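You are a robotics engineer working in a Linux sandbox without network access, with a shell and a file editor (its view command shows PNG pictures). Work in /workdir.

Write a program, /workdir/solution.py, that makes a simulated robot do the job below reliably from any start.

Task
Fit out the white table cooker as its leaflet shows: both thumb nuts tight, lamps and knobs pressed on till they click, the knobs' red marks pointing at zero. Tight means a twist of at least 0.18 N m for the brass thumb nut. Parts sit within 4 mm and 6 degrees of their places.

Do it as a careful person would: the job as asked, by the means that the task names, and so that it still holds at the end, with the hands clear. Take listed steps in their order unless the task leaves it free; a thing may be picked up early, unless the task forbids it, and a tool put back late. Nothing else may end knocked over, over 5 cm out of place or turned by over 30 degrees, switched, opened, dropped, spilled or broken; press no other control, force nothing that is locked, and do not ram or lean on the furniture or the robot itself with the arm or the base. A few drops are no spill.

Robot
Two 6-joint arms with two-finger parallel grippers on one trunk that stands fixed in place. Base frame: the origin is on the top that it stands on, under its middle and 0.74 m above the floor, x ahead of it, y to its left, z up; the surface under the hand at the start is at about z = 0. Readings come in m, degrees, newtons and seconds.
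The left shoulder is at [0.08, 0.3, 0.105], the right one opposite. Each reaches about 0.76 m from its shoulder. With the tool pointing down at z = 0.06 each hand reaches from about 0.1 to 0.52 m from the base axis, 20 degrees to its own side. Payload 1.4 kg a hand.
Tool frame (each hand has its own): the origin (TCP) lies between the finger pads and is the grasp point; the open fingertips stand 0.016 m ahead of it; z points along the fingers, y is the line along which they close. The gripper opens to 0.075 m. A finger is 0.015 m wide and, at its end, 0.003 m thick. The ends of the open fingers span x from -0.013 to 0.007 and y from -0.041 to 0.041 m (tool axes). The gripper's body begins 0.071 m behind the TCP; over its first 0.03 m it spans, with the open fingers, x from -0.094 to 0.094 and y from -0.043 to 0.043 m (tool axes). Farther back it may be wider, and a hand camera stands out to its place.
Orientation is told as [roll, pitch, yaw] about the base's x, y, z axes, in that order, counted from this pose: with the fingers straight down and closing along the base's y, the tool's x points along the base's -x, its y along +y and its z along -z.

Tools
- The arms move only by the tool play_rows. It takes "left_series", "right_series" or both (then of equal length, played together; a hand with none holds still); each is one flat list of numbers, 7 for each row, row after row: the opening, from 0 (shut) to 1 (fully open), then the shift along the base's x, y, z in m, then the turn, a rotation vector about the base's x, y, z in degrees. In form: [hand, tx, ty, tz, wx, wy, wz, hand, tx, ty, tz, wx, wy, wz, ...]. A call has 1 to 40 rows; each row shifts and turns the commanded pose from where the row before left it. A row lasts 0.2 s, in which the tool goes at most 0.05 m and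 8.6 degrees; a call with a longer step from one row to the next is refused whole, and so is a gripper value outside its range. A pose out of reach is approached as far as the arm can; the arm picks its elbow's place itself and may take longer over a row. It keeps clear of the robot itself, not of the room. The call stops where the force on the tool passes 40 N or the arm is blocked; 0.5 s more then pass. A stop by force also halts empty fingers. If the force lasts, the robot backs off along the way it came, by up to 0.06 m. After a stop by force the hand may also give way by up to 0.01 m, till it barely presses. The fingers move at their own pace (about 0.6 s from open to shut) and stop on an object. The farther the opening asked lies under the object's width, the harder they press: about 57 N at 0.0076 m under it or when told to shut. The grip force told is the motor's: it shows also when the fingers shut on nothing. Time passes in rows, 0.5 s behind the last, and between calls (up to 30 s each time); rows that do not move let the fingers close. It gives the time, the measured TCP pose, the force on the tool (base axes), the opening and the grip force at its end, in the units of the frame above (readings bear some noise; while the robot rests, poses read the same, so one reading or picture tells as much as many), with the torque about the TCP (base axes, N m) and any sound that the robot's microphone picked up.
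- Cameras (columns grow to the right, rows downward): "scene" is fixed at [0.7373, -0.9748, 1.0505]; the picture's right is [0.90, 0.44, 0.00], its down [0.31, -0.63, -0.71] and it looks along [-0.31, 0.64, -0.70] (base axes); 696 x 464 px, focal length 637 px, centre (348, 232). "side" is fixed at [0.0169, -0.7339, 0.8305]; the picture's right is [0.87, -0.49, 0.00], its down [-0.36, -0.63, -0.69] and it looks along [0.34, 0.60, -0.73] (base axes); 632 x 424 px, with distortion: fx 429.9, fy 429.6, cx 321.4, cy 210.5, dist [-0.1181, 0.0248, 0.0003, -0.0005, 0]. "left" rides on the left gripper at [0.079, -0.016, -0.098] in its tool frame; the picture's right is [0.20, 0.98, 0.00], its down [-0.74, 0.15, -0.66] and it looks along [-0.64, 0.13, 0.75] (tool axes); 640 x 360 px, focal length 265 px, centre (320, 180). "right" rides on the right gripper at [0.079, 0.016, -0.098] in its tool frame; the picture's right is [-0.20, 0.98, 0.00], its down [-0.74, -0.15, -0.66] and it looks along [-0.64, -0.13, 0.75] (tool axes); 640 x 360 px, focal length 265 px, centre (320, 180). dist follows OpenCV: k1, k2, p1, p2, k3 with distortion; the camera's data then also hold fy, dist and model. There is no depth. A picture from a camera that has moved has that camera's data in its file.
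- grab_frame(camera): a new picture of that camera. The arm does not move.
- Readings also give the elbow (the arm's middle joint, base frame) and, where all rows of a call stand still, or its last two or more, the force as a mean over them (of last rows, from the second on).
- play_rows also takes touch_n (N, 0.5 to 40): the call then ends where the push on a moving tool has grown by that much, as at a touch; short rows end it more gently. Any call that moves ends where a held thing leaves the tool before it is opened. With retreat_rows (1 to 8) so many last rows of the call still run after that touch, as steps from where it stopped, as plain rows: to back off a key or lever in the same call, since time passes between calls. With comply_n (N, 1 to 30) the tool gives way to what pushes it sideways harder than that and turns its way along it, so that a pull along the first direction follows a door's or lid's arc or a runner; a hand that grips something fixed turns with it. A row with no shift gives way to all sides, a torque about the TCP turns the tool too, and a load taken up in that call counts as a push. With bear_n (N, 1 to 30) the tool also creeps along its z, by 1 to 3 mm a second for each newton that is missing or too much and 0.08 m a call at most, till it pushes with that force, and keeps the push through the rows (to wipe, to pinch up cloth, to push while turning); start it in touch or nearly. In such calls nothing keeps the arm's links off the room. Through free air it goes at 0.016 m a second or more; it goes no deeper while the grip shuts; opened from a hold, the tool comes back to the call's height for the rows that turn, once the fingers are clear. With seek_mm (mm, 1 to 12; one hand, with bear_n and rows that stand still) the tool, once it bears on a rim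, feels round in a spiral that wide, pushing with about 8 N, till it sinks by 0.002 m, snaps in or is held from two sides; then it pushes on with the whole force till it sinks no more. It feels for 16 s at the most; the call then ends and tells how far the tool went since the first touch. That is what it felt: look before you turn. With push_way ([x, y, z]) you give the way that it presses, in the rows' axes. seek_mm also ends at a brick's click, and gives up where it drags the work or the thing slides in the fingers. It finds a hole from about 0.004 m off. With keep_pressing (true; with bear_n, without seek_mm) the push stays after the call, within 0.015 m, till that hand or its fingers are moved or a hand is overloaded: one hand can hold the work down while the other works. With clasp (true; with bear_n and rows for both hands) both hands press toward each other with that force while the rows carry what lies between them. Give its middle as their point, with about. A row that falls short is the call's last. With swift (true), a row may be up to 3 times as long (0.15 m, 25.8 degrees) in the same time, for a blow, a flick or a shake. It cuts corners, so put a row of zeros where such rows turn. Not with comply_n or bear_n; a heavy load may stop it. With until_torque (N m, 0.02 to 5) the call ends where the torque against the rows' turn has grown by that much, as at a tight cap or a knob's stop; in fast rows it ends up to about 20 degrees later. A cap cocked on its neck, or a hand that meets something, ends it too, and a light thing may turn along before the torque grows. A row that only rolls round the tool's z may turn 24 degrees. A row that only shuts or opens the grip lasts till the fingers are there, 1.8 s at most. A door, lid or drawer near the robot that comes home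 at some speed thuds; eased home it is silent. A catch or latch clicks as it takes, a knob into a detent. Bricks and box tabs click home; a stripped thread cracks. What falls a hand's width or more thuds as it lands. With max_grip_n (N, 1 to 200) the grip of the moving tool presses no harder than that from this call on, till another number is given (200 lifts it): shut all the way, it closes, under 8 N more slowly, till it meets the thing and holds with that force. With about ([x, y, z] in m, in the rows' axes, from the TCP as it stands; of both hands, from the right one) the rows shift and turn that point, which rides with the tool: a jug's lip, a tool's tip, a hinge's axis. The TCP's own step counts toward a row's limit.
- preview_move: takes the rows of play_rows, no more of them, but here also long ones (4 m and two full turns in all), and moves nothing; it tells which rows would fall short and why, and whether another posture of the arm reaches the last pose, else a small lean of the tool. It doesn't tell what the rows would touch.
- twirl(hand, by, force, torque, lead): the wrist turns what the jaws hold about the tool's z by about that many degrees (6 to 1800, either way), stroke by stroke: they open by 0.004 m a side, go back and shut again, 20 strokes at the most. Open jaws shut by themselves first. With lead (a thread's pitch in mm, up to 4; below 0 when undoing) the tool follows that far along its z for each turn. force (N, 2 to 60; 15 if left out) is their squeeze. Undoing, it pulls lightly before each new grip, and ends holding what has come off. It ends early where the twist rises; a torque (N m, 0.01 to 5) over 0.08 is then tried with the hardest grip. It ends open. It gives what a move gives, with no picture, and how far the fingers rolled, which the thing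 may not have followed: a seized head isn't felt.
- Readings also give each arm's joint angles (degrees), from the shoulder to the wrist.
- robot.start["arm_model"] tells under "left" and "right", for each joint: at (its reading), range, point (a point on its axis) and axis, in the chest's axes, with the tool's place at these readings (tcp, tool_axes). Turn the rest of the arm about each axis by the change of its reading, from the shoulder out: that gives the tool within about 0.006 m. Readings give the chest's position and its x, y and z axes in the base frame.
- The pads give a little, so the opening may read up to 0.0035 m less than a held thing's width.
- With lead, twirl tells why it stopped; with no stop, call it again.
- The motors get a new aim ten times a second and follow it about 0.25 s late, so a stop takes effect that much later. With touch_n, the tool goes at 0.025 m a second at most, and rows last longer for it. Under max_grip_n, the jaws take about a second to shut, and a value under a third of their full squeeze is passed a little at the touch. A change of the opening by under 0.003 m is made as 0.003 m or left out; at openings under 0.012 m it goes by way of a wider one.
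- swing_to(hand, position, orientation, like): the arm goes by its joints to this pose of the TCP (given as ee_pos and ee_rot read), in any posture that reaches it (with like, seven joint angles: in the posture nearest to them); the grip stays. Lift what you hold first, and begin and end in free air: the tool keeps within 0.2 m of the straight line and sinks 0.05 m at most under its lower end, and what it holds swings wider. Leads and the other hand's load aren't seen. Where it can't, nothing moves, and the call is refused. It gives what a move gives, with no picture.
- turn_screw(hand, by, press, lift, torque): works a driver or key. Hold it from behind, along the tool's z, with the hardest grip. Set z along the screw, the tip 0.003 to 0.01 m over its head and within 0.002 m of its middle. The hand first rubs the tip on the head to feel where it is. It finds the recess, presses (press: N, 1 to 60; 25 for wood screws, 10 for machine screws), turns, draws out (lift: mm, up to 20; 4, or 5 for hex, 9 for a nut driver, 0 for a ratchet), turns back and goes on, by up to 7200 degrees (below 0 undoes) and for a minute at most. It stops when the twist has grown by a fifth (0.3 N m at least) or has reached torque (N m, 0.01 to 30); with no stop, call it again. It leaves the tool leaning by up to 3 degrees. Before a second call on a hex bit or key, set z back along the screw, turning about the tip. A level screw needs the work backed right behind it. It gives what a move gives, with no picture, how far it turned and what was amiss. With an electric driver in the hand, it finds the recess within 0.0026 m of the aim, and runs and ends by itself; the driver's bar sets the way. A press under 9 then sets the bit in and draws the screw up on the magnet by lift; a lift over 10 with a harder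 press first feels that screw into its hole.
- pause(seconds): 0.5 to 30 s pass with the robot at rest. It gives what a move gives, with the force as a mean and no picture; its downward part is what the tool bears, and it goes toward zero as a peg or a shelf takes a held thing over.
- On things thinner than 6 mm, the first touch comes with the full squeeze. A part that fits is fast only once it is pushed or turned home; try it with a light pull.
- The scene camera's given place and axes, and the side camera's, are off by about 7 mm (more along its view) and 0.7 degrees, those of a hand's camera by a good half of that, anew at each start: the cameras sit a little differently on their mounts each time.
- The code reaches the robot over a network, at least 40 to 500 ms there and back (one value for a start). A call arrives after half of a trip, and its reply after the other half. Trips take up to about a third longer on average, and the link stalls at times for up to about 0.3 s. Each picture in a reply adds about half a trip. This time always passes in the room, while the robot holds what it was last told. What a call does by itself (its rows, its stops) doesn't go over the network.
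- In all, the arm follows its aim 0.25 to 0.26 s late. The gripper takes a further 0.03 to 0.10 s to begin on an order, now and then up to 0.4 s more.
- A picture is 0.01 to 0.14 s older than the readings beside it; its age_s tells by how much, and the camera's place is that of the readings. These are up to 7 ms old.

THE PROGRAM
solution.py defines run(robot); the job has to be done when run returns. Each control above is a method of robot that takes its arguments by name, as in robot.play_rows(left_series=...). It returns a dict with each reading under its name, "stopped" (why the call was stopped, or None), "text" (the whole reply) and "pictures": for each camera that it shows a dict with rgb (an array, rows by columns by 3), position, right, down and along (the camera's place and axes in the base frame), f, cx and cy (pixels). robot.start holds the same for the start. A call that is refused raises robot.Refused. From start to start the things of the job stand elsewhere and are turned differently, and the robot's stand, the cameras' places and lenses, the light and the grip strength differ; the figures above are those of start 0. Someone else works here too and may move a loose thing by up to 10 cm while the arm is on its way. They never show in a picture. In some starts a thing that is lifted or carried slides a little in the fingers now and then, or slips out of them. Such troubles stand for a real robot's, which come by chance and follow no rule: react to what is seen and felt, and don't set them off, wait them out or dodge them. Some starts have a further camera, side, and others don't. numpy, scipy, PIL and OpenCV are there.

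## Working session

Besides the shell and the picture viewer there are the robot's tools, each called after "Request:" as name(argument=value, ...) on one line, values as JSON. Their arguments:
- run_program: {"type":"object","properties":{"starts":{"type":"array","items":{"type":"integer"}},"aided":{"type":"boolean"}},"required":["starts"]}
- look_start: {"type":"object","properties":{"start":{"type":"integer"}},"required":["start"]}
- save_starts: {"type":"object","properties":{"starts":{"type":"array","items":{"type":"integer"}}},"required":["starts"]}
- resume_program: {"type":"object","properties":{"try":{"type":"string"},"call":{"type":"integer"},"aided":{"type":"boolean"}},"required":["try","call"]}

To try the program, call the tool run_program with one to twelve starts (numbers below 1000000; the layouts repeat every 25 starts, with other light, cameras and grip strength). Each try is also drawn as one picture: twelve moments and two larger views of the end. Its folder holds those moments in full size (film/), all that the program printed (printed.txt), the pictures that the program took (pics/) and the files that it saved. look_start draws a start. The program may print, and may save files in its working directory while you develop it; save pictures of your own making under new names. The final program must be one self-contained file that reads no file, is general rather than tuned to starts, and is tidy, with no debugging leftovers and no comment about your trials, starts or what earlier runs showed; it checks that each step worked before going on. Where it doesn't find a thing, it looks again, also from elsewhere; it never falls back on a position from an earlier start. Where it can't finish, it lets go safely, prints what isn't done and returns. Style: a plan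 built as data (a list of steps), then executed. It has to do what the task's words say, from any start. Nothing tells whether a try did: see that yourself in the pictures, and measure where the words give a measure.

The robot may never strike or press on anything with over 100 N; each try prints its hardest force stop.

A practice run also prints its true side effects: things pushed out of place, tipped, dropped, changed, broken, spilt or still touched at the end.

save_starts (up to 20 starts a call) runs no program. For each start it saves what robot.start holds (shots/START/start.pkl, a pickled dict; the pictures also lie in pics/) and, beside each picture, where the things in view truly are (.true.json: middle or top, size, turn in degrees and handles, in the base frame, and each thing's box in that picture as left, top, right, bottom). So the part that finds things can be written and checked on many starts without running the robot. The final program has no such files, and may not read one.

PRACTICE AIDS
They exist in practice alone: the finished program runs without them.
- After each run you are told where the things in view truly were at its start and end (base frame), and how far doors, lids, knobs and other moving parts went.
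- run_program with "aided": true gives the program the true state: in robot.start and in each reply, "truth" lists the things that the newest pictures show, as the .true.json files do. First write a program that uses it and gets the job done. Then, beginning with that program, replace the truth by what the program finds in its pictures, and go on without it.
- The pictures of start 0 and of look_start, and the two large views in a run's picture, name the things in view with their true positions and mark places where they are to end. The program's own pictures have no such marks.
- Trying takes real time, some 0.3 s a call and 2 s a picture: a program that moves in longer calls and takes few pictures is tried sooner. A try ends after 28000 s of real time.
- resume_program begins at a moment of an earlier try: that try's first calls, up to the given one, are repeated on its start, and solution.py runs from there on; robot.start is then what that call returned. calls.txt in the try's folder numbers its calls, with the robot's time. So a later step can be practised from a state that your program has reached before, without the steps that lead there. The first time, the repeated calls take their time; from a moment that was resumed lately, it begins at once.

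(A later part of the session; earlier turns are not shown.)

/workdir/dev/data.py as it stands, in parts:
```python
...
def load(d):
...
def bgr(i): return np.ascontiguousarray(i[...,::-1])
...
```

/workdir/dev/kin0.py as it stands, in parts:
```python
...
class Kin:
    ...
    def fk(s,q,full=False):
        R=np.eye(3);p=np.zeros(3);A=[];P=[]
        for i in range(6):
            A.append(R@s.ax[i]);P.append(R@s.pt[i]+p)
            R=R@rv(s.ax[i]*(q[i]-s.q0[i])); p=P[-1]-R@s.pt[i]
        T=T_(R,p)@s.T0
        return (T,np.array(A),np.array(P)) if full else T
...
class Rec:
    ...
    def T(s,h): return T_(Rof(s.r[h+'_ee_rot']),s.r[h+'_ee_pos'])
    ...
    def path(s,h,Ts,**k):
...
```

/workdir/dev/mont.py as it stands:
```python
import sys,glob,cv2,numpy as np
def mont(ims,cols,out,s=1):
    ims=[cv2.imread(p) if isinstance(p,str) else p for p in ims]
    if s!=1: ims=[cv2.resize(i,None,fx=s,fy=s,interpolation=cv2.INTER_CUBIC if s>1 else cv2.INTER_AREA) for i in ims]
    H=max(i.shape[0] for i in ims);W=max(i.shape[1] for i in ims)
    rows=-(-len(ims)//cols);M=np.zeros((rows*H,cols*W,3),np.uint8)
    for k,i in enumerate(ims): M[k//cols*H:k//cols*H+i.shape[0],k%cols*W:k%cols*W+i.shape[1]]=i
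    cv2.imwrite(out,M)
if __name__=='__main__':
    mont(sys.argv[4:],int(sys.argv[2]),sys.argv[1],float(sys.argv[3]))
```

```bash
cd /workdir; cat dev/kin0.py; cat dev/pan0.py; cat dev/kfit3.py
```

```text
import numpy as np, pickle, cv2
from scipy.spatial.transform import Rotation as Rot
R0=np.diag([-1.,1,-1])
def Rof(rpy): return Rot.from_euler('xyz',rpy,degrees=True).as_matrix()@R0
def rv(w): return cv2.Rodrigues(np.asarray(w,float))[0]
def logr(R): return Rot.from_matrix(R).as_rotvec()
def T_(R,p):
    T=np.eye(4);T[:3,:3]=R;T[:3,3]=p;return T
J=[0,1,3,4,5,6]
class Kin:
    def __init__(s,start,h):
        m=start['arm_model'][h]; c=np.array(start['chest position'])
        s.q0=np.radians(np.array(m['at'])[J]); s.lim=np.radians(np.array(m['range'])[J])
        s.pt=np.array(m['point'])[J]+c; a=np.array(m['axis'])[J]; s.ax=a/np.linalg.norm(a,axis=1)[:,None]
        R=np.array(m['tool_axes']).T; u,_,v=np.linalg.svd(R)
        s.T0=T_(u@v,np.array(m['tcp'])+c)
    def fk(s,q,full=False):
        R=np.eye(3);p=np.zeros(3);A=[];P=[]
        for i in range(6):
            A.append(R@s.ax[i]);P.append(R@s.pt[i]+p)
            R=R@rv(s.ax[i]*(q[i]-s.q0[i])); p=P[-1]-R@s.pt[i]
        T=T_(R,p)@s.T0
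        return (T,np.array(A),np.array(P)) if full else T
    def ik(s,T,q,lim=True):
        q=np.array(q,float)
        for it in range(40):
            Tq,A,P=s.fk(q,True)
            e=np.r_[T[:3,3]-Tq[:3,3],0.2*logr(T[:3,:3]@Tq[:3,:3].T)]
            if np.abs(e).max()<1e-6: break
            Jm=np.vstack([np.cross(A,Tq[:3,3]-P).T,0.2*A.T])
            d=np.linalg.solve(Jm.T@Jm+1e-6*np.eye(6),Jm.T@e)
            q+=d*min(1,0.4/np.abs(d).max())
            if lim: q=np.clip(q,s.lim[:,0],s.lim[:,1])
        return q,np.abs(e).max()
class Rec:
    def __init__(s,robot):
        s.robot=robot; s.log=[('start',{},{k:v for k,v in robot.start.items()})]; s.r=robot.start
        s.kin={h:Kin(robot.start,h) for h in('left','right')}
        s.cmd={h:s.T(h) for h in('left','right')}; s.g={'left':1,'right':1}
    def call(s,name,**k):
        r=getattr(s.robot,name)(**k); s.log.append((name,k,r))
        if 't' in r: s.r=r
        return r
    def save(s): pickle.dump(s.log,open('log.pkl','wb'))
    def T(s,h): return T_(Rof(s.r[h+'_ee_rot']),s.r[h+'_ee_pos'])
    def q(s,h): return np.radians(np.array(s.r[h+'_joint angles'])[J])
    def path(s,h,Ts,**k):
        rows=[];c=s.cmd[h]
        for T in Ts:
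            rows.append([s.g[h],*(T[:3,3]-c[:3,3]),*np.degrees(logr(T[:3,:3]@c[:3,:3].T))]);c=T
        for i in range(0,len(rows),40):
            r=s.call('play_rows',**{h+'_series':[float(x) for row in rows[i:i+40] for x in row]},**k)
            if r['stopped'] or any('reach' in a for a in r): print('!!',r['stopped'],[r[a] for a in r if 'reach' in a])
        s.cmd[h]=c
        return r
    def goq(s,h,q):
        K=s.kin[h]; qa,_=K.ik(s.cmd[h],s.q(h))
        for n in range(1,200):
            Ts=[K.fk(qa+(q-qa)*i/n) for i in range(n+1)]
            if all(np.linalg.norm(a[:3,3]-b[:3,3])<0.04 and np.linalg.norm(logr(a[:3,:3]@b[:3,:3].T))<0.13 for a,b in zip(Ts,Ts[1:])): break
        return s.path(h,Ts[1:])
    def go(s,h,T):
        q,e=s.kin[h].ik(T,s.q(h))
        if e>1e-3: print('unreach',h,T[:3,3],e,np.degrees(q).round())
        return s.goq(h,q)
    def line(s,h,T,step=0.03,**k):
        c=s.cmd[h];d=T[:3,3]-c[:3,3];w=logr(T[:3,:3]@c[:3,:3].T)
        n=int(max(np.linalg.norm(d)/step,np.linalg.norm(w)/0.12))+1
        return s.path(h,[T_(rv(w*i/n)@c[:3,:3],c[:3,3]+d*i/n) for i in range(1,n+1)],**k)
    def pic(s,c): return s.call('grab_frame',camera=c)['pictures'][c]
def camT(h):
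    sg=1 if h=='right' else -1
    al=np.array([-0.64,-0.13*sg,0.75]);r=np.array([-0.2*sg,0.98,0]);al/=np.linalg.norm(al);r-=al*(r@al);r/=np.linalg.norm(r)
    return T_(np.c_[r,np.cross(al,r),al],[0.079,0.016*sg,-0.098])
# first pan model, parameterised for bundle adjustment
import sys; sys.path.insert(0,'/workdir/dev')
from data import *
exec(open('/workdir/src/a_base.py').read())
LUM={'rim':215,'wall':125,'floor':125,'black':28,'steel':100,'shine':150,'zinc':90,'finger':45}
PAINT={k:i for i,k in enumerate(LUM)};LV=np.array(list(LUM.values()),float)
exec(open('/workdir/src/c_shape.py').read())
P0=dict(hx=143,hy=203,wt=3,wh=26,fz=3,bt=2.5,bh=9,rx=112,ry=100,rl=23,rw=19,rg=10,cx=76,cl=15,cw=9.5,cg=10,tx=-118,tl=23,tw=13,tg=10,
 ex=-12,ey=100,pr=55,pd=4,ph=15,sx=112,sy=168,sr=7,sh=37,ix=-117,iy=24,ir=3,ih=33,tr=85,tww=6,th=28)
def pan(p):
    g=type('g',(),p);S=[]
    for s in(1,-1):
        S.append(box(sorted([s*g.hx,s*(g.hx-g.wt)]),(-g.hy,g.hy),(0,g.wh),'wall',top='rim',step=5*MM))
        S.append(box((-g.hx,g.hx),sorted([s*g.hy,s*(g.hy-g.wt)]),(0,g.wh),'wall',top='rim',step=5*MM))
    S.append(box((-g.hx+1,g.hx-1),(-g.hy+1,g.hy-1),(0,g.fz),'floor',step=1))
    for x,y,l,w,gp in[(g.rx,g.ry,g.rl,g.rw,g.rg),(g.rx,-g.ry,g.rl,g.rw,g.rg),(g.cx,0,g.cl,g.cw,g.cg),(g.tx,0,g.tl,g.tw,g.tg)]:
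        for s in(1,-1):
            S.append(box((x-w-g.bt,x+w+g.bt),sorted([y+s*l,y+s*(l+g.bt)]),(g.fz,g.bh),'black',step=2.1*MM))
            for r in(1,-1): S.append(box(sorted([x+r*w,x+r*(w+g.bt)]),sorted([y+s*gp,y+s*(l+g.bt)]),(g.fz,g.bh),'black',step=2.1*MM))
    for s in(1,-1):
        for a in(0,120,240): S.append(drum(g.pd,(g.fz,g.ph),'steel',(g.ex+g.pr*np.cos(a*DEG),s*g.ey+g.pr*np.sin(a*DEG)),top='shine'))
        S.append(drum(g.sr,(g.fz,g.sh),'steel',(g.sx,s*g.sy),sides=6,top='shine'))
        for r in(1,-1): S.append(drum(g.ir,(g.fz,g.ih),'steel',(g.ix,s*g.ey+r*g.iy),top='shine'))
        for a in(45,135,225,315): S.append(box((g.tr,g.tr+1.5),(-g.tww,g.tww),(g.fz,g.th),'zinc').at(shift(g.ex*MM,s*g.ey*MM)@turn(EZ,a*DEG)))
    return Shape(S)
def fmask(v):
    g=cv2.GaussianBlur(v['im'].max(2),(0,0),1)
    return v['fm']
def prep(V):
    for h in('left','right'):
        W=[v for v in V if v['h']==h]
        mx=np.percentile([v['im'].mean(2) for v in W],80,axis=0)
        lab,n=ndimage.label(mx<88);m=lab==lab[355,320]
        m=cv2.dilate(ndimage.binary_fill_holes(m).astype(np.uint8),np.ones((11,11),np.uint8))>0
        for v in W: v['fm']=m;v['g']=cv2.GaussianBlur(v['im'].astype(np.float32).mean(2),(0,0),.7)
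def samp(g,uv): return cv2.remap(g,uv[...,0].astype(np.float32),uv[...,1].astype(np.float32),cv2.INTER_LINEAR,borderMode=cv2.BORDER_REPLICATE)
def edges(sh,v,C,R,strong=True):
    k,cr,p1,p2=sh.outline(C[:3,3]);X=sh.points[k]
    uv=proj(C,X);n=unit(proj(C,X+cr*1e-4)-uv);t=unit(proj(C,X+sh.tangents[k]*1e-4)-uv);n2=np.c_[-t[:,1],t[:,0]];n=n2*np.sign((n2*n).sum(1))[:,None]
    dl=np.where(p2<0,115,LV[p2])-LV[p1]
    ok=(uv[:,0]>4)&(uv[:,0]<635)&(uv[:,1]>4)&(uv[:,1]<355)&((X-C[:3,3])@C[:3,2]>.03)&(np.abs(dl)>(60 if strong else 20))
    ok[ok]=~v['fm'][uv[ok,1].astype(int),uv[ok,0].astype(int)]
    k,X,uv,n,t,dl=k[ok],X[ok],uv[ok],n[ok],t[ok],dl[ok]
    if len(k)<5: return None
    s=np.arange(-R-1,R+1.01,.5)
    pr=sum(samp(v['g'],uv[:,None]+s[None,:,None]*n[:,None]+o*t[:,None]) for o in(-1,0,1))/3
    g=(pr[:,2:]-pr[:,:-2])*np.sign(dl)[:,None];s=s[1:-1]
    pk=(g[:,1:-1]>=g[:,:-2])&(g[:,1:-1]>g[:,2:]);sc=np.where(pk,g[:,1:-1],0)*np.exp(-.5*(s[1:-1]/R)**2)
    j=sc.argmax(1)+1;i=np.arange(len(j));a,b,c=g[i,j-1],g[i,j],g[i,j+1]
    off=s[j]+.25*(a-c)/np.minimum(a-2*b+c,-1e-6);w=np.clip(sc.max(1)/np.where(np.abs(dl)>60,15,10),0,1)**2*(sc.max(1)>2.5)
    return k,uv+off[:,None].clip(-R,R)*n,n,w
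def locate(sh,v,C,Rs=(16,12,8,5,3,2,2),strong=True):
    C0=C
    for R in Rs:
        e=edges(sh,v,C,R,strong)
        if e is None: return None
        k,tg,n,w=e;X=sh.points[k]
        for it in range(4):
            r=((proj(C,X)-tg)*n).sum(1)
            Jm=np.array([((proj(moved(C,d*1e-5),X)-tg)*n).sum(1)-r for d in np.eye(6)]).T/1e-5
            W=w/(1+(r/(R/4))**2)**2/max(1,R/2)**2
            I=stiffness(.01,.04);H=Jm.T@(Jm*W[:,None])
            C=moved(C,-np.linalg.solve(H+I,Jm.T@(W*r)+I@gap(C,C0)))
    return C,e,r,H
def draw(sh,v,C,s=2):
    im=cv2.resize(bgr(v['im']),None,fx=s,fy=s,interpolation=cv2.INTER_CUBIC)
    k=sh.outline(C[:3,3])[0];X=sh.points[k];X=X[(X-C[:3,3])@C[:3,2]>.03]
    for u in (proj(C,X)+.5)*s-.5:
        if 0<=u[0]<im.shape[1]-1 and 0<=u[1]<im.shape[0]-1: im[int(u[1]+.5),int(u[0]+.5)]=(0,255,0)
    return im
if __name__=='__main__':
    sh=pan(P0);VV=[]
    for s in(0,1,3,5,8,11):
        st,kin,V=load(f'runs/006_start{s}');P=pantrue(s);prep(V)
        for h in('right','left'):
            for i,v in enumerate([v for v in V if v['h']==h]):
                if i<7: continue
                C=inv(P)@v['C'];o=locate(sh,v,C);v['Cp']=o[0];v['s']=s;v['P']=P
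                d=gap(o[0],C);v['fit']=np.mean((np.abs(o[2])<1)*(o[1][3]>.3))
                if i<10:print(s,h,i,(d[:3]/MM).round(1),(d[3:]/DEG).round(1),len(o[2]),v['fit'].round(2))
                VV.append(v)
    pickle.dump(VV,open('/tmp/VV.pkl','wb'))
    mont([draw(sh,v,v['Cp'])[:400] for v in VV[0:14:4]],1,'v/a.png')
from kfit import *
from scipy.optimize import minimize
def torque(K,q,mass=(1.47,.98,.47,.4,.75),com=(-.03,0,-.10)):
    T,A,Pp=K.fk(q,True)
    c=[(Pp[1]+Pp[2])/2,Pp[2]+(Pp[3]-Pp[2])*.5,Pp[4],Pp[5],apply(T,com)]
    tau=np.zeros(6)
    for j,(m,x) in enumerate(zip(mass,c)):
        for i in range(j+2): tau[i]+=np.cross(x-Pp[i],[0,0,-9.81*m])@A[i]
    return tau
groups={}
for v in VV: groups.setdefault((v['s'],v['h']),[]).append(v)
groups={k:W for k,W in groups.items() if len(W)>7}
G=[]
for (s,h),W in groups.items():
    K=kin[h]
    def model(v,x): return K.fk(v['qq']+x[:6])@moved(mount(h),x[6:12])
    x=least_squares(lambda x:np.r_[np.ravel([gap(v['P']@v['Cp'],model(v,x))/([.001]*3+[.003]*3) for v in W]),x/np.r_[[.04]*6,[.003]*3,[.006]*3]],np.zeros(12),x_scale=.01).x
    Y=[];Fs={};cov=[]
    def add(n,c): Fs.setdefault(n,[]).append(np.array(c).reshape(6,-1))
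    for v in W:
        C=model(v,x);T,A,Pp=K.fk(v['qq']+x[:6],True);p=C[:3,3]
        tw=lambda a,o:np.r_[np.cross(a,p-o),a]
        Jq=np.array([tw(a,o) for a,o in zip(A,Pp)]).T
        Jm=np.array([gap(model(v,x+d*1e-6),C)/1e-6 for d in np.eye(12)[6:]]).T
        Y.append(gap(v['P']@v['Cp'],C)+Jq@x[:6]+Jm@x[6:]);cov.append(v['cov'])
        tau=torque(K,v['qq']);d=np.clip((v['q']-v['qprev'])/(.5*DEG),-1,1);q=v['qq']
        add('off',Jq);add('mt',Jm[:,:3]*.1);add('mr',Jm[:,3:])
        add('panxy',np.eye(6)[:,:2]*.1);add('panyaw',tw(EZ,v['P'][:3,3]));add('z',np.eye(6)[:,2]*.1);add('tilt',np.array([tw(EX,Pp[0]),tw(EY,Pp[0])]).T)
        add('link',np.array([np.r_[unit(Pp[2]-Pp[1]),0,0,0],np.r_[unit(Pp[3]-Pp[2]),0,0,0]]).T*.1)
        add('axis',np.array([tw(unit(Pp[2]-Pp[1]),Pp[1]),tw(unit(Pp[3]-Pp[2]),Pp[2])]).T)
        for i in range(6):
            if i: add(f'tau{i}',Jq[:,i]*tau[i])
            add(f'dir{i}',Jq[:,i]*d[i])
        add('sg4',Jq[:,4]*np.tanh(tau[4]/.05));add('sg3',Jq[:,3]*np.tanh(tau[3]/.05))
        add('gain',Jq*q);add('sin',np.c_[Jq*np.sin(q),Jq*np.cos(q)]);add('sin2',np.c_[Jq*np.sin(2*q),Jq*np.cos(2*q)])
        add('sin5',np.c_[Jq*np.sin(5*q),Jq*np.cos(5*q)])
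        add('_nq',Jq[:,:3]);add('_nw',Jq[:,3:]);add('_np',np.eye(6)[:,:3]*.1);add('_nr',np.eye(6)[:,3:])
    from scipy.linalg import block_diag
    Ks={n:(block_diag(*[f@f.T for f in c]) if n[0]=='_' else np.vstack(c)@np.vstack(c).T) for n,c in Fs.items()};Ks['_vis']=block_diag(*cov)/DEG**2*.01
    G.append((np.ravel(Y)/DEG,Ks))
names=list(G[0][1])
def nll(l):
    t=0;g=np.zeros(len(l));s=np.exp(2*l)
    for y,Ks in G:
        M=sum(a*Ks[n] for a,n in zip(s,names))+1e-8*np.eye(len(y));Mi=np.linalg.inv(M);al=Mi@y
        t+=.5*y@al+.5*np.linalg.slogdet(M)[1];B=Mi-np.outer(al,al);g+=s*np.array([(B*Ks[n]).sum() for n in names])
    return t,g
r=minimize(nll,np.full(len(names),np.log(.2)),jac=True,method='L-BFGS-B',bounds=[(-7,4)]*len(names))
print(r.fun,{n:round(float(np.exp(l)),3) for n,l in zip(names,r.x)})
```

```bash
cd /workdir; cat dev/data.py; cat solution.py; ls runs v start0/pics; head -c 5000 v/layouts.txt
```

```text
import sys; sys.path.insert(0,'/workdir/dev')
from kin0 import *
from mont import mont
import glob,json
np.set_printoptions(precision=4,suppress=True,linewidth=170)
F=264.7
def load(d):
    log=pickle.load(open(d+'/log.pkl','rb'));st=log[0][2];out=[];last=st;prev=st
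    kin={h:Kin(st,h) for h in('left','right')}
    for i,(n,k,r) in enumerate(log):
        if 't' in r: prev=last;last=r
        for h,p in r.get('pictures',{}).items():
            if h in kin:
                C=T_(np.c_[p['right'],p['down'],p['along']],p['position']);u,_,v=np.linalg.svd(C[:3,:3]);C[:3,:3]=u@v
                out.append(dict(h=h,im=p['rgb'],C=C,q=np.radians(np.array(last[h+'_joint angles'])[J]),qprev=np.radians(np.array(prev[h+'_joint angles'])[J]),r=last,i=i))
    return st,kin,out
def proj(C,X):
    c=(np.asarray(X)-C[:3,3])@C[:3,:3];z=np.maximum(c[...,2:],1e-3)
    return c[...,:2]/z*F+[319.5,179.5]
def rect(im,C,P,xr,yr,z,res):
    xs=np.arange(xr[0],xr[1],res);ys=np.arange(yr[0],yr[1],res)
    X,Y=np.meshgrid(xs,ys,indexing='ij');W=np.stack([X,Y,X*0+z],-1)@P[:3,:3].T+P[:3,3]
    uv=proj(C,W).astype(np.float32)
    return cv2.remap(im,uv[...,0],uv[...,1],cv2.INTER_CUBIC)
def bgr(i): return np.ascontiguousarray(i[...,::-1])
def pantrue(s):
    t=[t for t in json.load(open(f'/workdir/shots/{s}/pics/000_scene.true.json'))['things'] if 'pan' in t['name']][0]
    return T_(rv([0,0,np.radians(t['yaw']-90)]),[*t['centre'][:2],0])
import sys,time; sys.path.insert(0,'/workdir/dev')
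from kin0 import *
def run(robot):
    t0=time.time()
    R=Rec(robot); rng=np.random.default_rng(int(1e4*sum(robot.start['pictures']['scene']['position'])+1e5))
    for h,sg in(('right',-1),('left',1)):
        K=R.kin[h]
        for p,rpy in [([.27,.30,.15],[0,0,0]),([.33,.40,.13],[0,0,15]),([.40,.42,.11],[0,0,0]),([.42,.32,.11],[0,0,0]),([.42,.24,.11],[0,0,-15]),([.2,.36,.14],[0,0,20])]:
            R.go(h,T_(Rof([0,0,rpy[2]*sg]),[p[0],p[1]*sg,p[2]]));R.pic(h)
        n=0
        while n<14:
            p=np.array([rng.uniform(.2,.46),sg*rng.uniform(-.08,.2),rng.uniform(.095,.14)])
            Rm=rv(np.r_[rng.normal(0,.2,2),0])@Rof([0,0,-sg*rng.uniform(-60,130)])
            T=T_(Rm,p);q,e=K.ik(T,np.radians([45,30,70,70,90,0]))
            if e>1e-4 or (q-K.lim[:,0]).min()<.04 or (K.lim[:,1]-q).min()<.04: continue
            C=T@camT(h);d=C[:3,:3]@[0,-.3,1];g=C[:3,3]-d*C[2,3]/d[2]
            if not(.22<g[0]<.46 and abs(g[1])<.17): continue
            qa=R.q(h)
            if min(K.fk(qa+(q-qa)*s)[2,3] for s in np.linspace(0,1,9))<.092: continue
            R.goq(h,q);R.pic(h);n+=1
        R.goq(h,np.radians([0,10,90,80,90,0]))
    R.pic('scene')
    R.save(); print(time.time()-t0)
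runs:
003_start1
004_start0
005_start0
006_start0
006_start1
006_start11
006_start3
006_start5
006_start8

start0/pics:
000_left.json
000_left.png
000_right.json
000_right.png
000_scene.json
000_scene.png
000_side.json
000_side.png

v:
a.png
b.png
c.png
h0.png
h10.png
h15.png
h20.png
h5.png
layouts.txt
m0.png
m12.png
m18.png
m24.png
m6.png
--- 0
  ss thumb nut: 359 244 15 y-90   | 
  control knob: 381 354 17 y90   | 
  ontrol panel: 131 -10 26 y90   | 
  oker element: 229 -345 23 y180   | 240 390 23 y-92   | 
  gy regulator: 449 328 32 y90   | 463 388 32 y111   | 
  rminal block: 436 266 18 y138   | 
  pport spring: 277 -455 10 y159   | 349 -421 18 y59   | 368 -355 18 y-138   | 410 -377 18 y119   | 449 -426 18 y131   | 465 -370 18 y-118   | 
  or capacitor: 303 255 19 y-132   | 
  e cooker pan: 335 -5 27 y88   | 
--- 1
  ss thumb nut: 406 304 15 y150   | 
  control knob: 381 404 17 y90   | 
  ontrol panel: 140 16 26 y86   | 
  oker element: 229 -295 23 y180   | 229 380 23 y180   | 
  gy regulator: 454 401 32 y-170   | 462 465 32 y-52   | 
  rminal block: 456 304 18 y90   | 
  pport spring: 355 -347 18 y-158   | 357 -202 18 y-101   | 358 -290 18 y177   | 398 -417 7 y174 T90  | 431 -298 18 y26   | 493 -343 7 y88 T90  | 
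  or capacitor: 275 513 8 y-2 T90  | 
  e cooker pan: 346 56 27 y90   | 
--- 2
  ss thumb nut: 359 244 15 y-90   | 
  control knob: 392 348 17 y130   | 
  ontrol panel: 131 -10 26 y90   | 
  oker element: 229 -345 23 y180   | 229 330 23 y180   | 
  gy regulator: 449 328 32 y90   | 469 433 32 y-150   | 
  rminal block: 486 240 16 y166 T15  | 
  pport spring: 348 -377 18 y158   | 404 -236 10 y44   | 460 -434 18 y17   | 467 -336 18 y-89   | 485 -392 10 y-46   | 486 -239 10 y45   | 
  or capacitor: 407 248 19 y90   | 
  e cooker pan: 326 -10 27 y90   | 
--- 3
  ss thumb nut: 359 244 15 y-90   | 
  control knob: 381 354 17 y90   | 
  ontrol panel: 134 -2 26 y90   | 
  oker element: 229 -345 23 y180   | 229 330 23 y180   | 
  gy regulator: 449 328 32 y90   | 449 402 32 y90   | 
  rminal block: 456 254 18 y90   | 
  pport spring: 212 -455 10 y-12   | 311 -455 10 y-78   | 353 -463 7 y2 T90  | 361 -306 18 y96   | 408 -442 18 y-12   | 425 -330 18 y-44   | 
  or capacitor: 407 248 19 y90   | 
  e cooker pan: 333 4 27 y90   | 
--- 4
  ss thumb nut: 360 308 15 y-91   | 
  control knob: 383 417 17 y89   | 
  ontrol panel: 128 19 26 y87   | 
  oker element: 229 -295 23 y180   | 231 396 23 y179   | 
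  gy regulator: 442 408 32 y84   | 489 493 30 y170 T18  | 
  e pilot lamp: 474 -262 22 y109   | 
  rminal block: 448 298 18 y-124   | 
  pport spring: 356 -257 18 y-101   | 430 -362 18 y88   | 430 -267 18 y-127   | 431 -411 7 y-2 T90  | 461 -187 10 y91   | 
  or capacitor: 408 311 19 y89   | 
  e cooker pan: 326 40 27 y90   | 
--- 5
  ss thumb nut: 359 244 15 y-90   | 
  control knob: 370 348 17 y-159   | 
  ontrol panel: 131 -10 26 y90   | 
  oker element: 229 -345 23 y180   | 229 330 23 y180   | 
  gy regulator: 472 316 32 y-171   | 483 373 30 y150 T17  | 
  rminal block: 456 254 18 y90   | 
  pport spring: 369 -454 10 y-36   | 371 -394 18 y140   | 378 -338 18 y31   | 447 -323 18 y-90   | 454 -455 10 y-154   | 468 -382 18 y40   | 
  or capacitor: 407 248 19 y90   | 
  e cooker pan: 326 -10 27 y90   | 
--- 6
  ss thumb nut: 359 244 15 y-90   | 
  control knob: 381 354 17 y90   | 
  ontrol panel: 131 -10 26 y90   | 
  oker element: 229 -345 23 y180   | 229 330 23 y180   | 
  gy regulator: 439 358 32 y161   | 486 447 28 y66 T15  | 
  rminal block: 456 254 18 y90   | 
  pport spring: 356 -375 18 y-102   | 390 -467 7 y-174 T90  | 437 -382 18 y-140   | 438 -467 7 y-172 T90  | 471 -468 7 y174 T90  | 499 -394 7 y91 T90  | 
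  or capacitor: 407 248 19 y90   | 
  e cooker pan: 326 -7 27 y90   | 
--- 7
  ss thumb nut: 359 244 15 y-90   | 
  control knob: 381 354 17 y90   | 
  ontrol panel: 131 -10 26 y90   | 
  oker element: 229 -345 23 y180   | 229 330 23 y180   | 
  gy regulator: 470 400 32 y-78   | 493 318 28 y-82 T15  | 
  rminal block: 456 254 18 y90   | 
  pport spring: 210 -467 7 y-176 T90  | 376 -454 10 y-150   | 395 -224 7 y175 T90  | 424 -228 7 y-177 T90  | 467 -225 7 y-2 T90  | 475 -351 18 y81   | 
  or capacitor: 420 345 19 y94   | 
  e cooker pan: 326 -10 27 y90   | 
--- 8
  ss thumb nut: 359 244 15 y-90   | 
  control knob: 388 365 17 y125   | 
  ontrol panel: 133 -27 26 y95   | 
  oker element: 229 -345 23 y180   | 229 330 23 y-180   | 
  gy regulator: 419 278 32 y43   | 491 432 29 y-153 T18  | 
  rminal block: 500 237 11 y82 T90  | 
  pport spring: 254 -224 7 y-178 T90  | 336 -455 10 y-47   | 349 -247 18 y43   | 413 -419 18 y-40   | 449 -464 7 y-8 T90  | 475 -371 18 y129   | 
  or capacitor: 463 381 19 y-17   | 
  e cooker pan: 337 -11 27 y90   | 
--- 9
  ss thumb nut: 284 248 15 y-147   | 
  control knob: 381 354 17 y90   | 
  ontrol panel: 131 -10 26 y90   | 
  oker element: 229 -345 23 y180   | 239 410 23 y83   | 
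  gy regulator: 449 402 32 y90   | 491 318 29 y-41 T12  | 
  rminal block: 456 237 18 y-148   | 
  pport spring: 246 -225 7 y0 T90  | 355 -432 18 y138   | 356 -272 18 y-25   | 360 -365 18 y137   | 413 -434 18 y-128   | 463 -427 18 y-46   | 
  or capacitor: 407 248 19 y90   | 
  e cooker pan: 326 -10 27 y90   | 
--- 10
  ss thumb nut: 359 244 15 y-90   | 
  control knob: 381 354 17 y90   | 
  ontrol panel: 131 -10 26 y90   | 
  oke
```

View /workdir/start0/pics/000_scene.png

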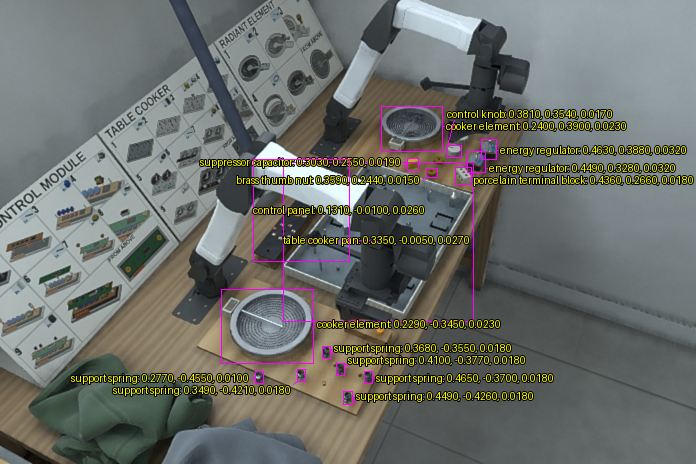

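```bash
cd /workdir; export OMP_NUM_THREADS=1; cat > dev/show.py <<'E'
import sys; sys.path.insert(0,'/workdir/dev')
from data import *
st,kin,V=load(sys.argv[1]); h=sys.argv[2]; idx=[int(a) for a in sys.argv[5:]]
W=[v for v in V if v['h']==h]
mont([bgr(W[i]['im']) for i in idx],int(sys.argv[3]),'v/a.png',float(sys.argv[4]))
E
python3 dev/show.py runs/006_start0 left 2 1.3 0 1 2 3 4 5; cat dev/mont.py; cp v/a.png v/b.png;  python3 dev/show.py runs/006_start0 right 2 1.3 0 1 3 4 8 12
```

```text
import sys,glob,cv2,numpy as np
def mont(ims,cols,out,s=1):
    ims=[cv2.imread(p) if isinstance(p,str) else p for p in ims]
    if s!=1: ims=[cv2.resize(i,None,fx=s,fy=s,interpolation=cv2.INTER_CUBIC if s>1 else cv2.INTER_AREA) for i in ims]
    H=max(i.shape[0] for i in ims);W=max(i.shape[1] for i in ims)
    rows=-(-len(ims)//cols);M=np.zeros((rows*H,cols*W,3),np.uint8)
    for k,i in enumerate(ims): M[k//cols*H:k//cols*H+i.shape[0],k%cols*W:k%cols*W+i.shape[1]]=i
    cv2.imwrite(out,M)
if __name__=='__main__':
    mont(sys.argv[4:],int(sys.argv[2]),sys.argv[1],float(sys.argv[3]))
```

View /workdir/v/b.png

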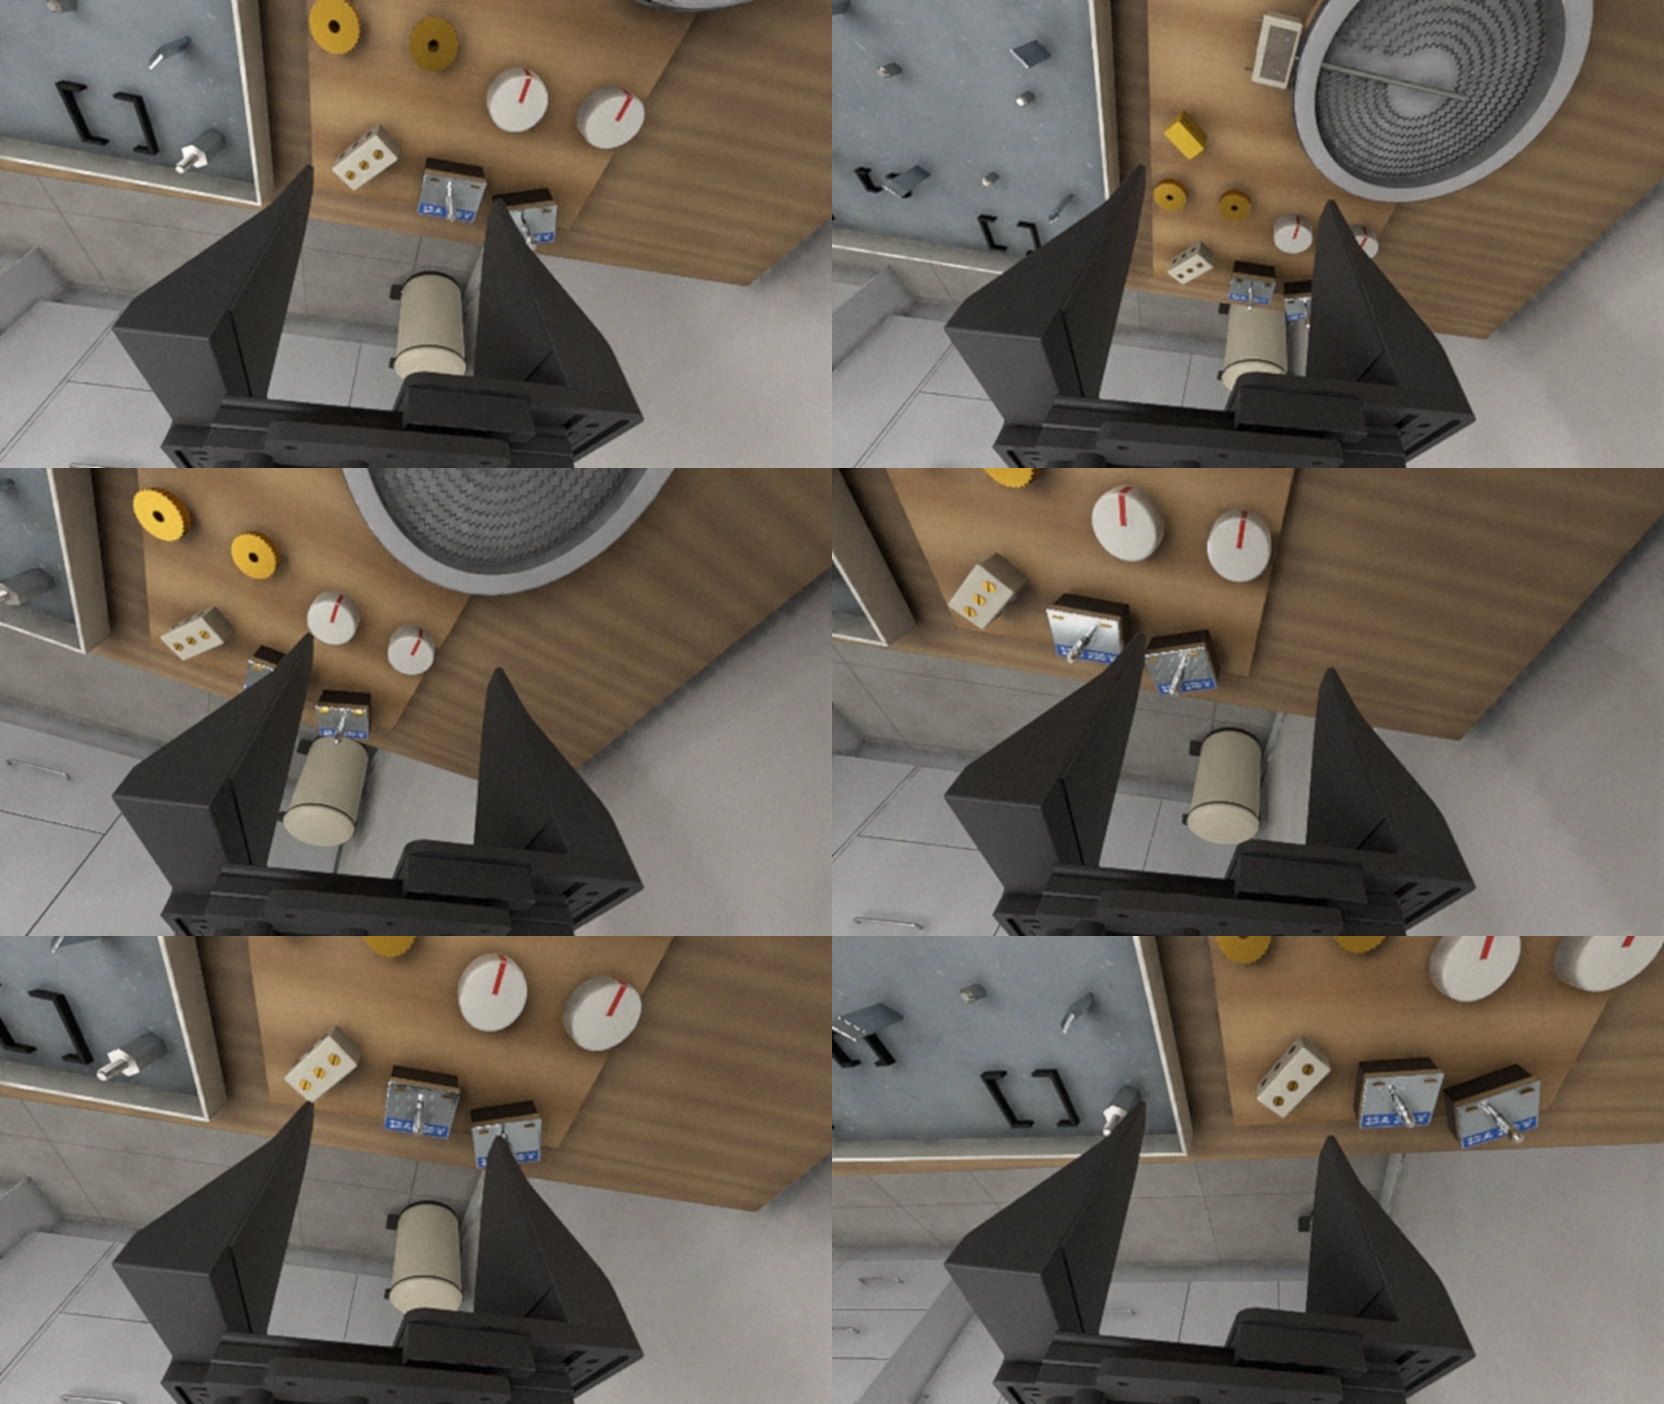

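View /workdir/v/a.png

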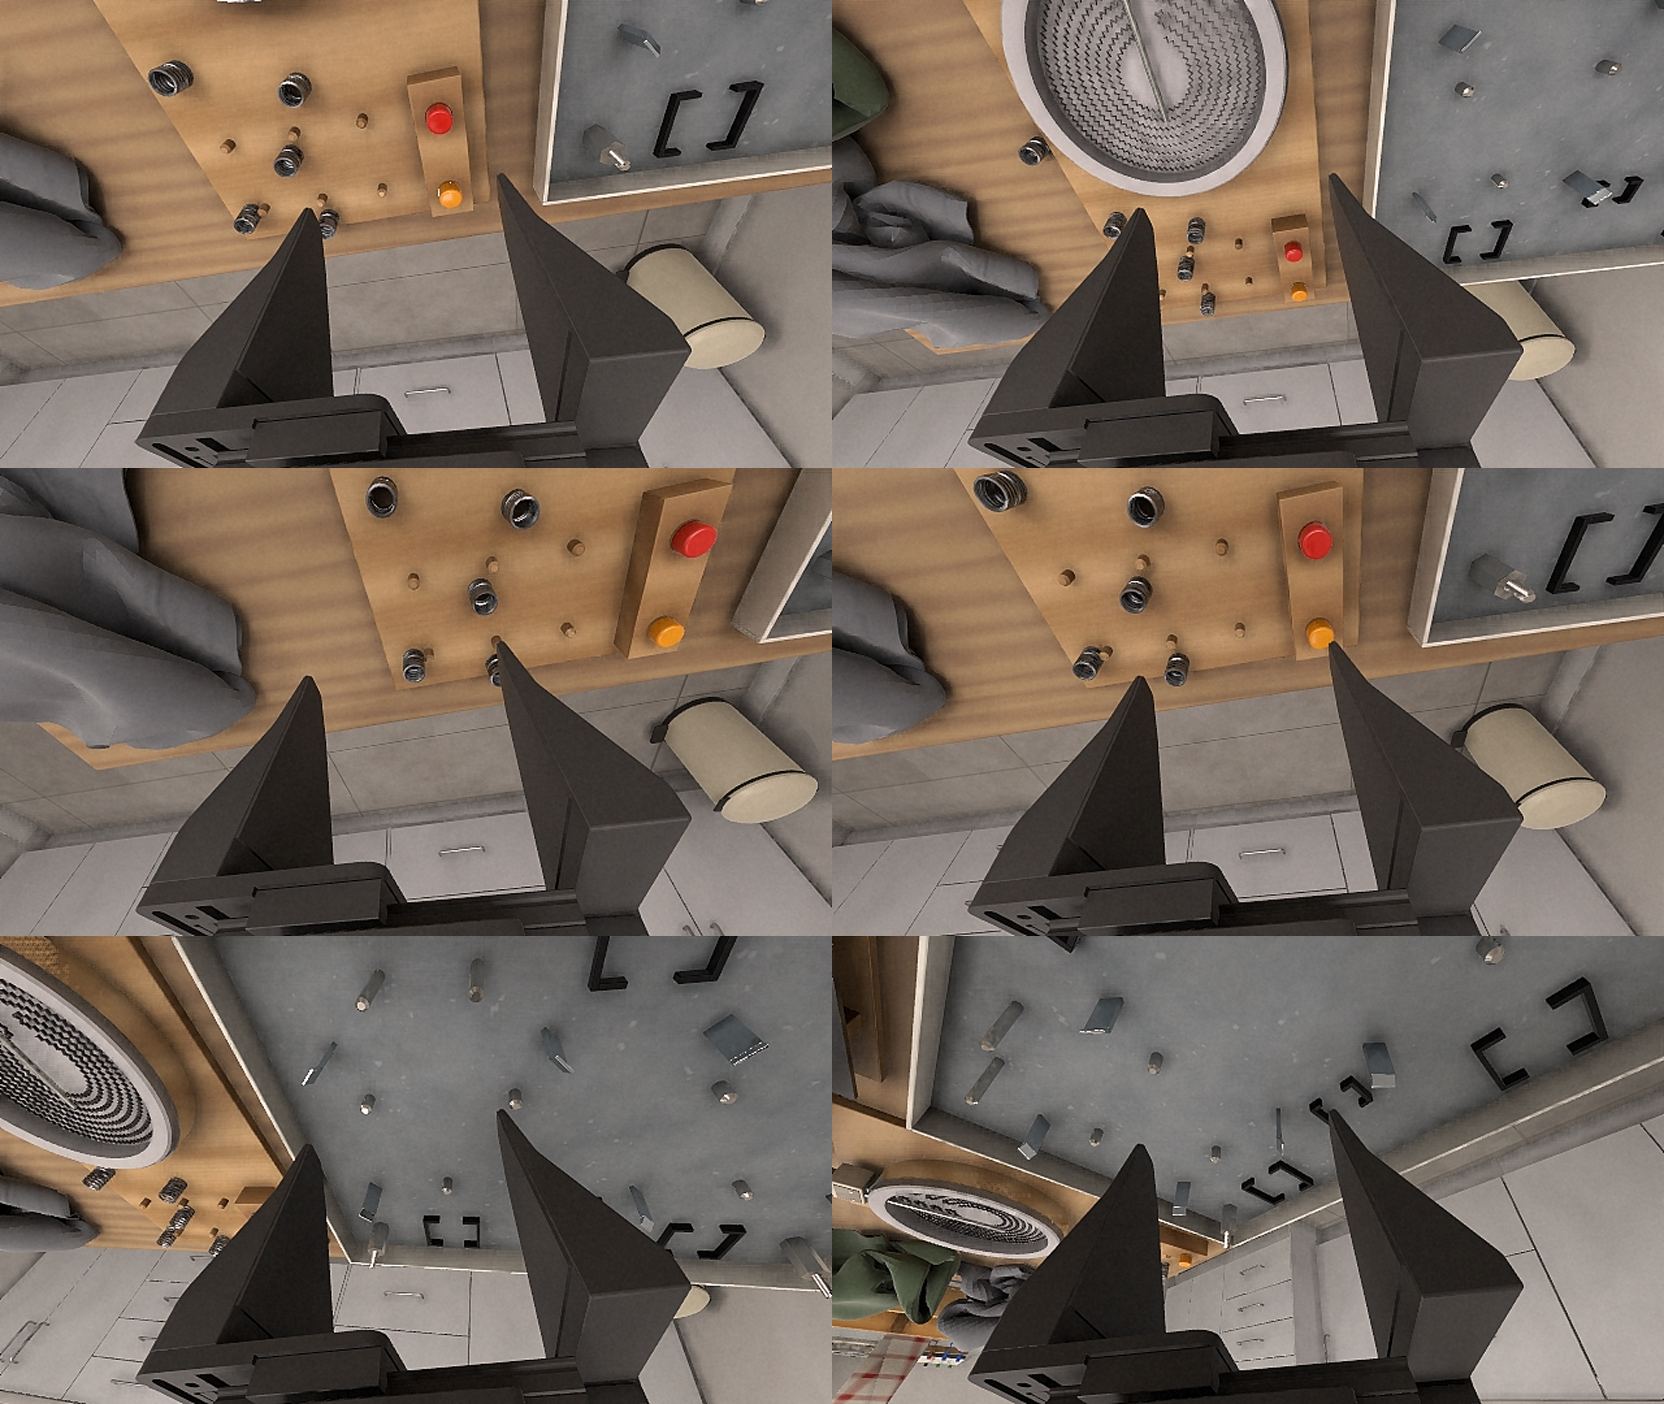

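```bash
cd /workdir; export OMP_NUM_THREADS=1; cat > /tmp/a.py <<'E'
import sys; sys.path.insert(0,'/workdir/dev')
from data import *
for s in (0,7):
  st=pickle.load(open(f'shots/{s}/start.pkl','rb'))
  print(list(st.keys()))
  for h in('left','right'):
    m=st['arm_model'][h]
    for k in m: print(h,k,np.array(m[k]).round(4).tolist())
  print(st['chest position'],st['chest axes'])
print(st['text'][:1500])
E
python3 /tmp/a.py; cat dev/fric.py | head -40
```

```text
['stopped', 'text', 't', 'left_ee_pos', 'left_ee_rot', 'left_contact_force', 'left_moment', 'left_grip_width', 'left_grip_force', 'left_joint angles', 'left_elbow', 'right_ee_pos', 'right_ee_rot', 'right_contact_force', 'right_moment', 'right_grip_width', 'right_grip_force', 'right_joint angles', 'right_elbow', 'chest position', 'chest axes', 'pictures', 'arm_model']
left at [0.46, 24.9, 0.0, 73.66, 81.83, 89.67, 0.55]
left range [[-148.0, 173.0], [-88.0, 118.0], [0.0, 0.0], [2.0, 175.0], [-88.0, 88.0], [2.0, 178.0], [-118.0, 118.0]]
left point [[0.06, 0.3, -0.0409], [0.08, 0.2998, 0.0], [0.08, 0.2998, 0.0], [0.1912, 0.2989, 0.2395], [0.4424, 0.2969, 0.2624], [0.4814, 0.2966, 0.1881], [0.4416, 0.2967, 0.1531]]
left axis [[0.0, 0.0, -1.0], [0.0081, 1.0, 0.0], [0.0, 0.0, 0.0], [0.0081, 1.0, 0.0], [0.0081, 1.0, 0.0], [0.9999, -0.0081, -0.0068], [0.0069, 0.0056, 1.0]]
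from data import *
def joints(d):
    log=pickle.load(open(d+'/log.pkl','rb'));st=log[0][2];kin={h:Kin(st,h) for h in('left','right')}
    cmd={h:T_(Rof(st[h+'_ee_rot']),st[h+'_ee_pos']) for h in kin};out={h:[] for h in kin};qp={h:np.radians(np.array(st[h+'_joint angles'])[J]) for h in kin}
    for n,k,r in log[1:]:
        if n!='play_rows': continue
        for h in kin:
            if h+'_series' not in k: continue
            for row in np.reshape(k[h+'_series'],(-1,7)): cmd[h]=T_(rv(np.radians(row[4:]))@cmd[h][:3,:3],cmd[h][:3,3]+row[1:4])
            q=np.radians(np.array(r[h+'_joint angles'])[J]);qc,_=kin[h].ik(cmd[h],q,False);qm,_=kin[h].ik(T_(Rof(r[h+'_ee_rot']),r[h+'_ee_pos']),q,False)
            qm=(q+qm)/2;out[h].append((np.degrees(qm),np.degrees(qm-qp[h]),np.degrees(qc-qm)));qp[h]=qm
    return out
if __name__=='__main__':
    np.set_printoptions(precision=2)
    for q,d,l in joints('runs/005_start0')['right'][:38:2]: print(q,d,l)
    for s in(0,1,3,5,8,11):
        o=joints(f'runs/006_start{s}')
        for h in o:
            d=np.array([a[1] for a in o[h]]);l=np.array([a[2] for a in o[h]])
            print(s,h,' | '.join('%5.2f(%.2f) %5.2f(%.2f)'%(l[d[:,i]>2,i].mean(),l[d[:,i]>2,i].std(),l[d[:,i]<-2,i].mean(),l[d[:,i]<-2,i].std()) for i in range(6)))Traceback (most recent call last):
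  File "/tmp/a.py", line 8, in <module>
    for k in m: print(h,k,np.array(m[k]).round(4).tolist())
                          ~~~~~~~~~~~~~~~~~~~~^^^
numpy._core._exceptions._UFuncOutputCastingError: Cannot cast ufunc 'multiply' output from dtype('float64') to dtype('bool') with casting rule 'same_kind'
```

```bash
cd /workdir; export OMP_NUM_THREADS=1; cat > /tmp/a.py <<'E'
import sys; sys.path.insert(0,'/workdir/dev')
from data import *
np.set_printoptions(precision=5,suppress=True,linewidth=170)
for s in (0,7,13):
  st=pickle.load(open(f'shots/{s}/start.pkl','rb'))
  for h in('left','right'):
    m=st['arm_model'][h]
    if s==0: print({k:m[k] for k in m if k not in('at','range','point','axis')})
    K=Kin(st,h); T,A,P=K.fk(np.radians([0,0,90,90,90,0]),True)
    if s==0: print(A,P,T,sep='\n')
    else: print(P[[0,3,5]].ravel(),T[:3,3])
  print(st['chest position'],st['chest axes'])
E
python3 /tmp/a.py
```

```text
{'slides': [False, False, False, False, False, False, False], 'tcp': [0.3967, 0.2959, 0.0224], 'tool_axes': [[-1.0, -0.0015, 0.0069], [-0.0016, 1.0, -0.0056], [-0.0069, -0.0056, -1.0]]}
[[ 0.       0.      -1.     ]
 [ 0.00007  1.       0.     ]
 [ 0.00007  1.       0.     ]
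 [ 0.00007  1.       0.     ]
 [ 1.      -0.00007  0.00001]
 [ 0.00005 -0.0001   1.     ]]
[[0.0598  0.3     0.0642 ]
 [0.0798  0.29996 0.1051 ]
 [0.07983 0.29996 0.36916]
 [0.32483 0.29998 0.42919]
 [0.36434 0.29999 0.35516]
 [0.32478 0.29998 0.31989]]
[[-1.       0.00004 -0.00004  0.28077]
 [ 0.00004  1.       0.0001   0.29999]
 [ 0.00004  0.0001  -1.       0.18888]
 [ 0.       0.       0.       1.     ]]
{'slides': [False, False, False, False, False, False, False], 'tcp': [0.3975, -0.2955, 0.0209], 'tool_axes': [[-1.0, 0.0019, 0.0099], [0.002, 1.0, 0.0083], [-0.0099, 0.0083, -0.9999]]}
[[ 0.       0.       1.     ]
 [-0.00005  1.       0.     ]
 [-0.00005  1.      -0.     ]
 [-0.00005  1.      -0.     ]
 [-1.      -0.00005 -0.00015]
 [ 0.00011  0.      -1.     ]]
[[ 0.0598  -0.3      0.0642 ]
 [ 0.0798  -0.29996  0.1051 ]
 [ 0.07974 -0.29995  0.36907]
 [ 0.32474 -0.29992  0.42918]
 [ 0.36428 -0.30002  0.35517]
 [ 0.32483 -0.30001  0.31987]]
[[-1.      -0.00001  0.00012  0.28084]
 [-0.00001  1.       0.00001 -0.29998]
 [-0.00012  0.00001 -1.       0.18882]
 [ 0.       0.       0.       1.     ]]
[-0.0002, 0.0, 0.1051] [[1.0, 0.0, 0.0], [0.0, 1.0, 0.0], [0.0, 0.0, 1.0]]
[0.0601  0.3003  0.064   0.32503 0.30021 0.429   0.32511 0.30029 0.3197 ] [0.2811  0.30025 0.18866]
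[ 0.0601  -0.2997   0.064    0.32508 -0.29971  0.42893  0.32506 -0.29966  0.31962] [ 0.28113 -0.29972  0.18862]
[0.0001, 0.0003, 0.1049] [[1.0, 0.0, 0.0], [0.0, 1.0, 0.0], [0.0, 0.0, 1.0]]
[0.0602  0.2999  0.0642  0.32517 0.29987 0.42913 0.32522 0.29991 0.31982] [0.28117 0.29988 0.18883]
[ 0.0602  -0.3001   0.0642   0.32522 -0.30008  0.42909  0.32516 -0.30015  0.31978] [ 0.2812  -0.30016  0.18886]
[0.0002, -0.0001, 0.1051] [[1.0, 0.0, 0.0], [0.0, 1.0, 0.0], [0.0, 0.0, 1.0]]
```

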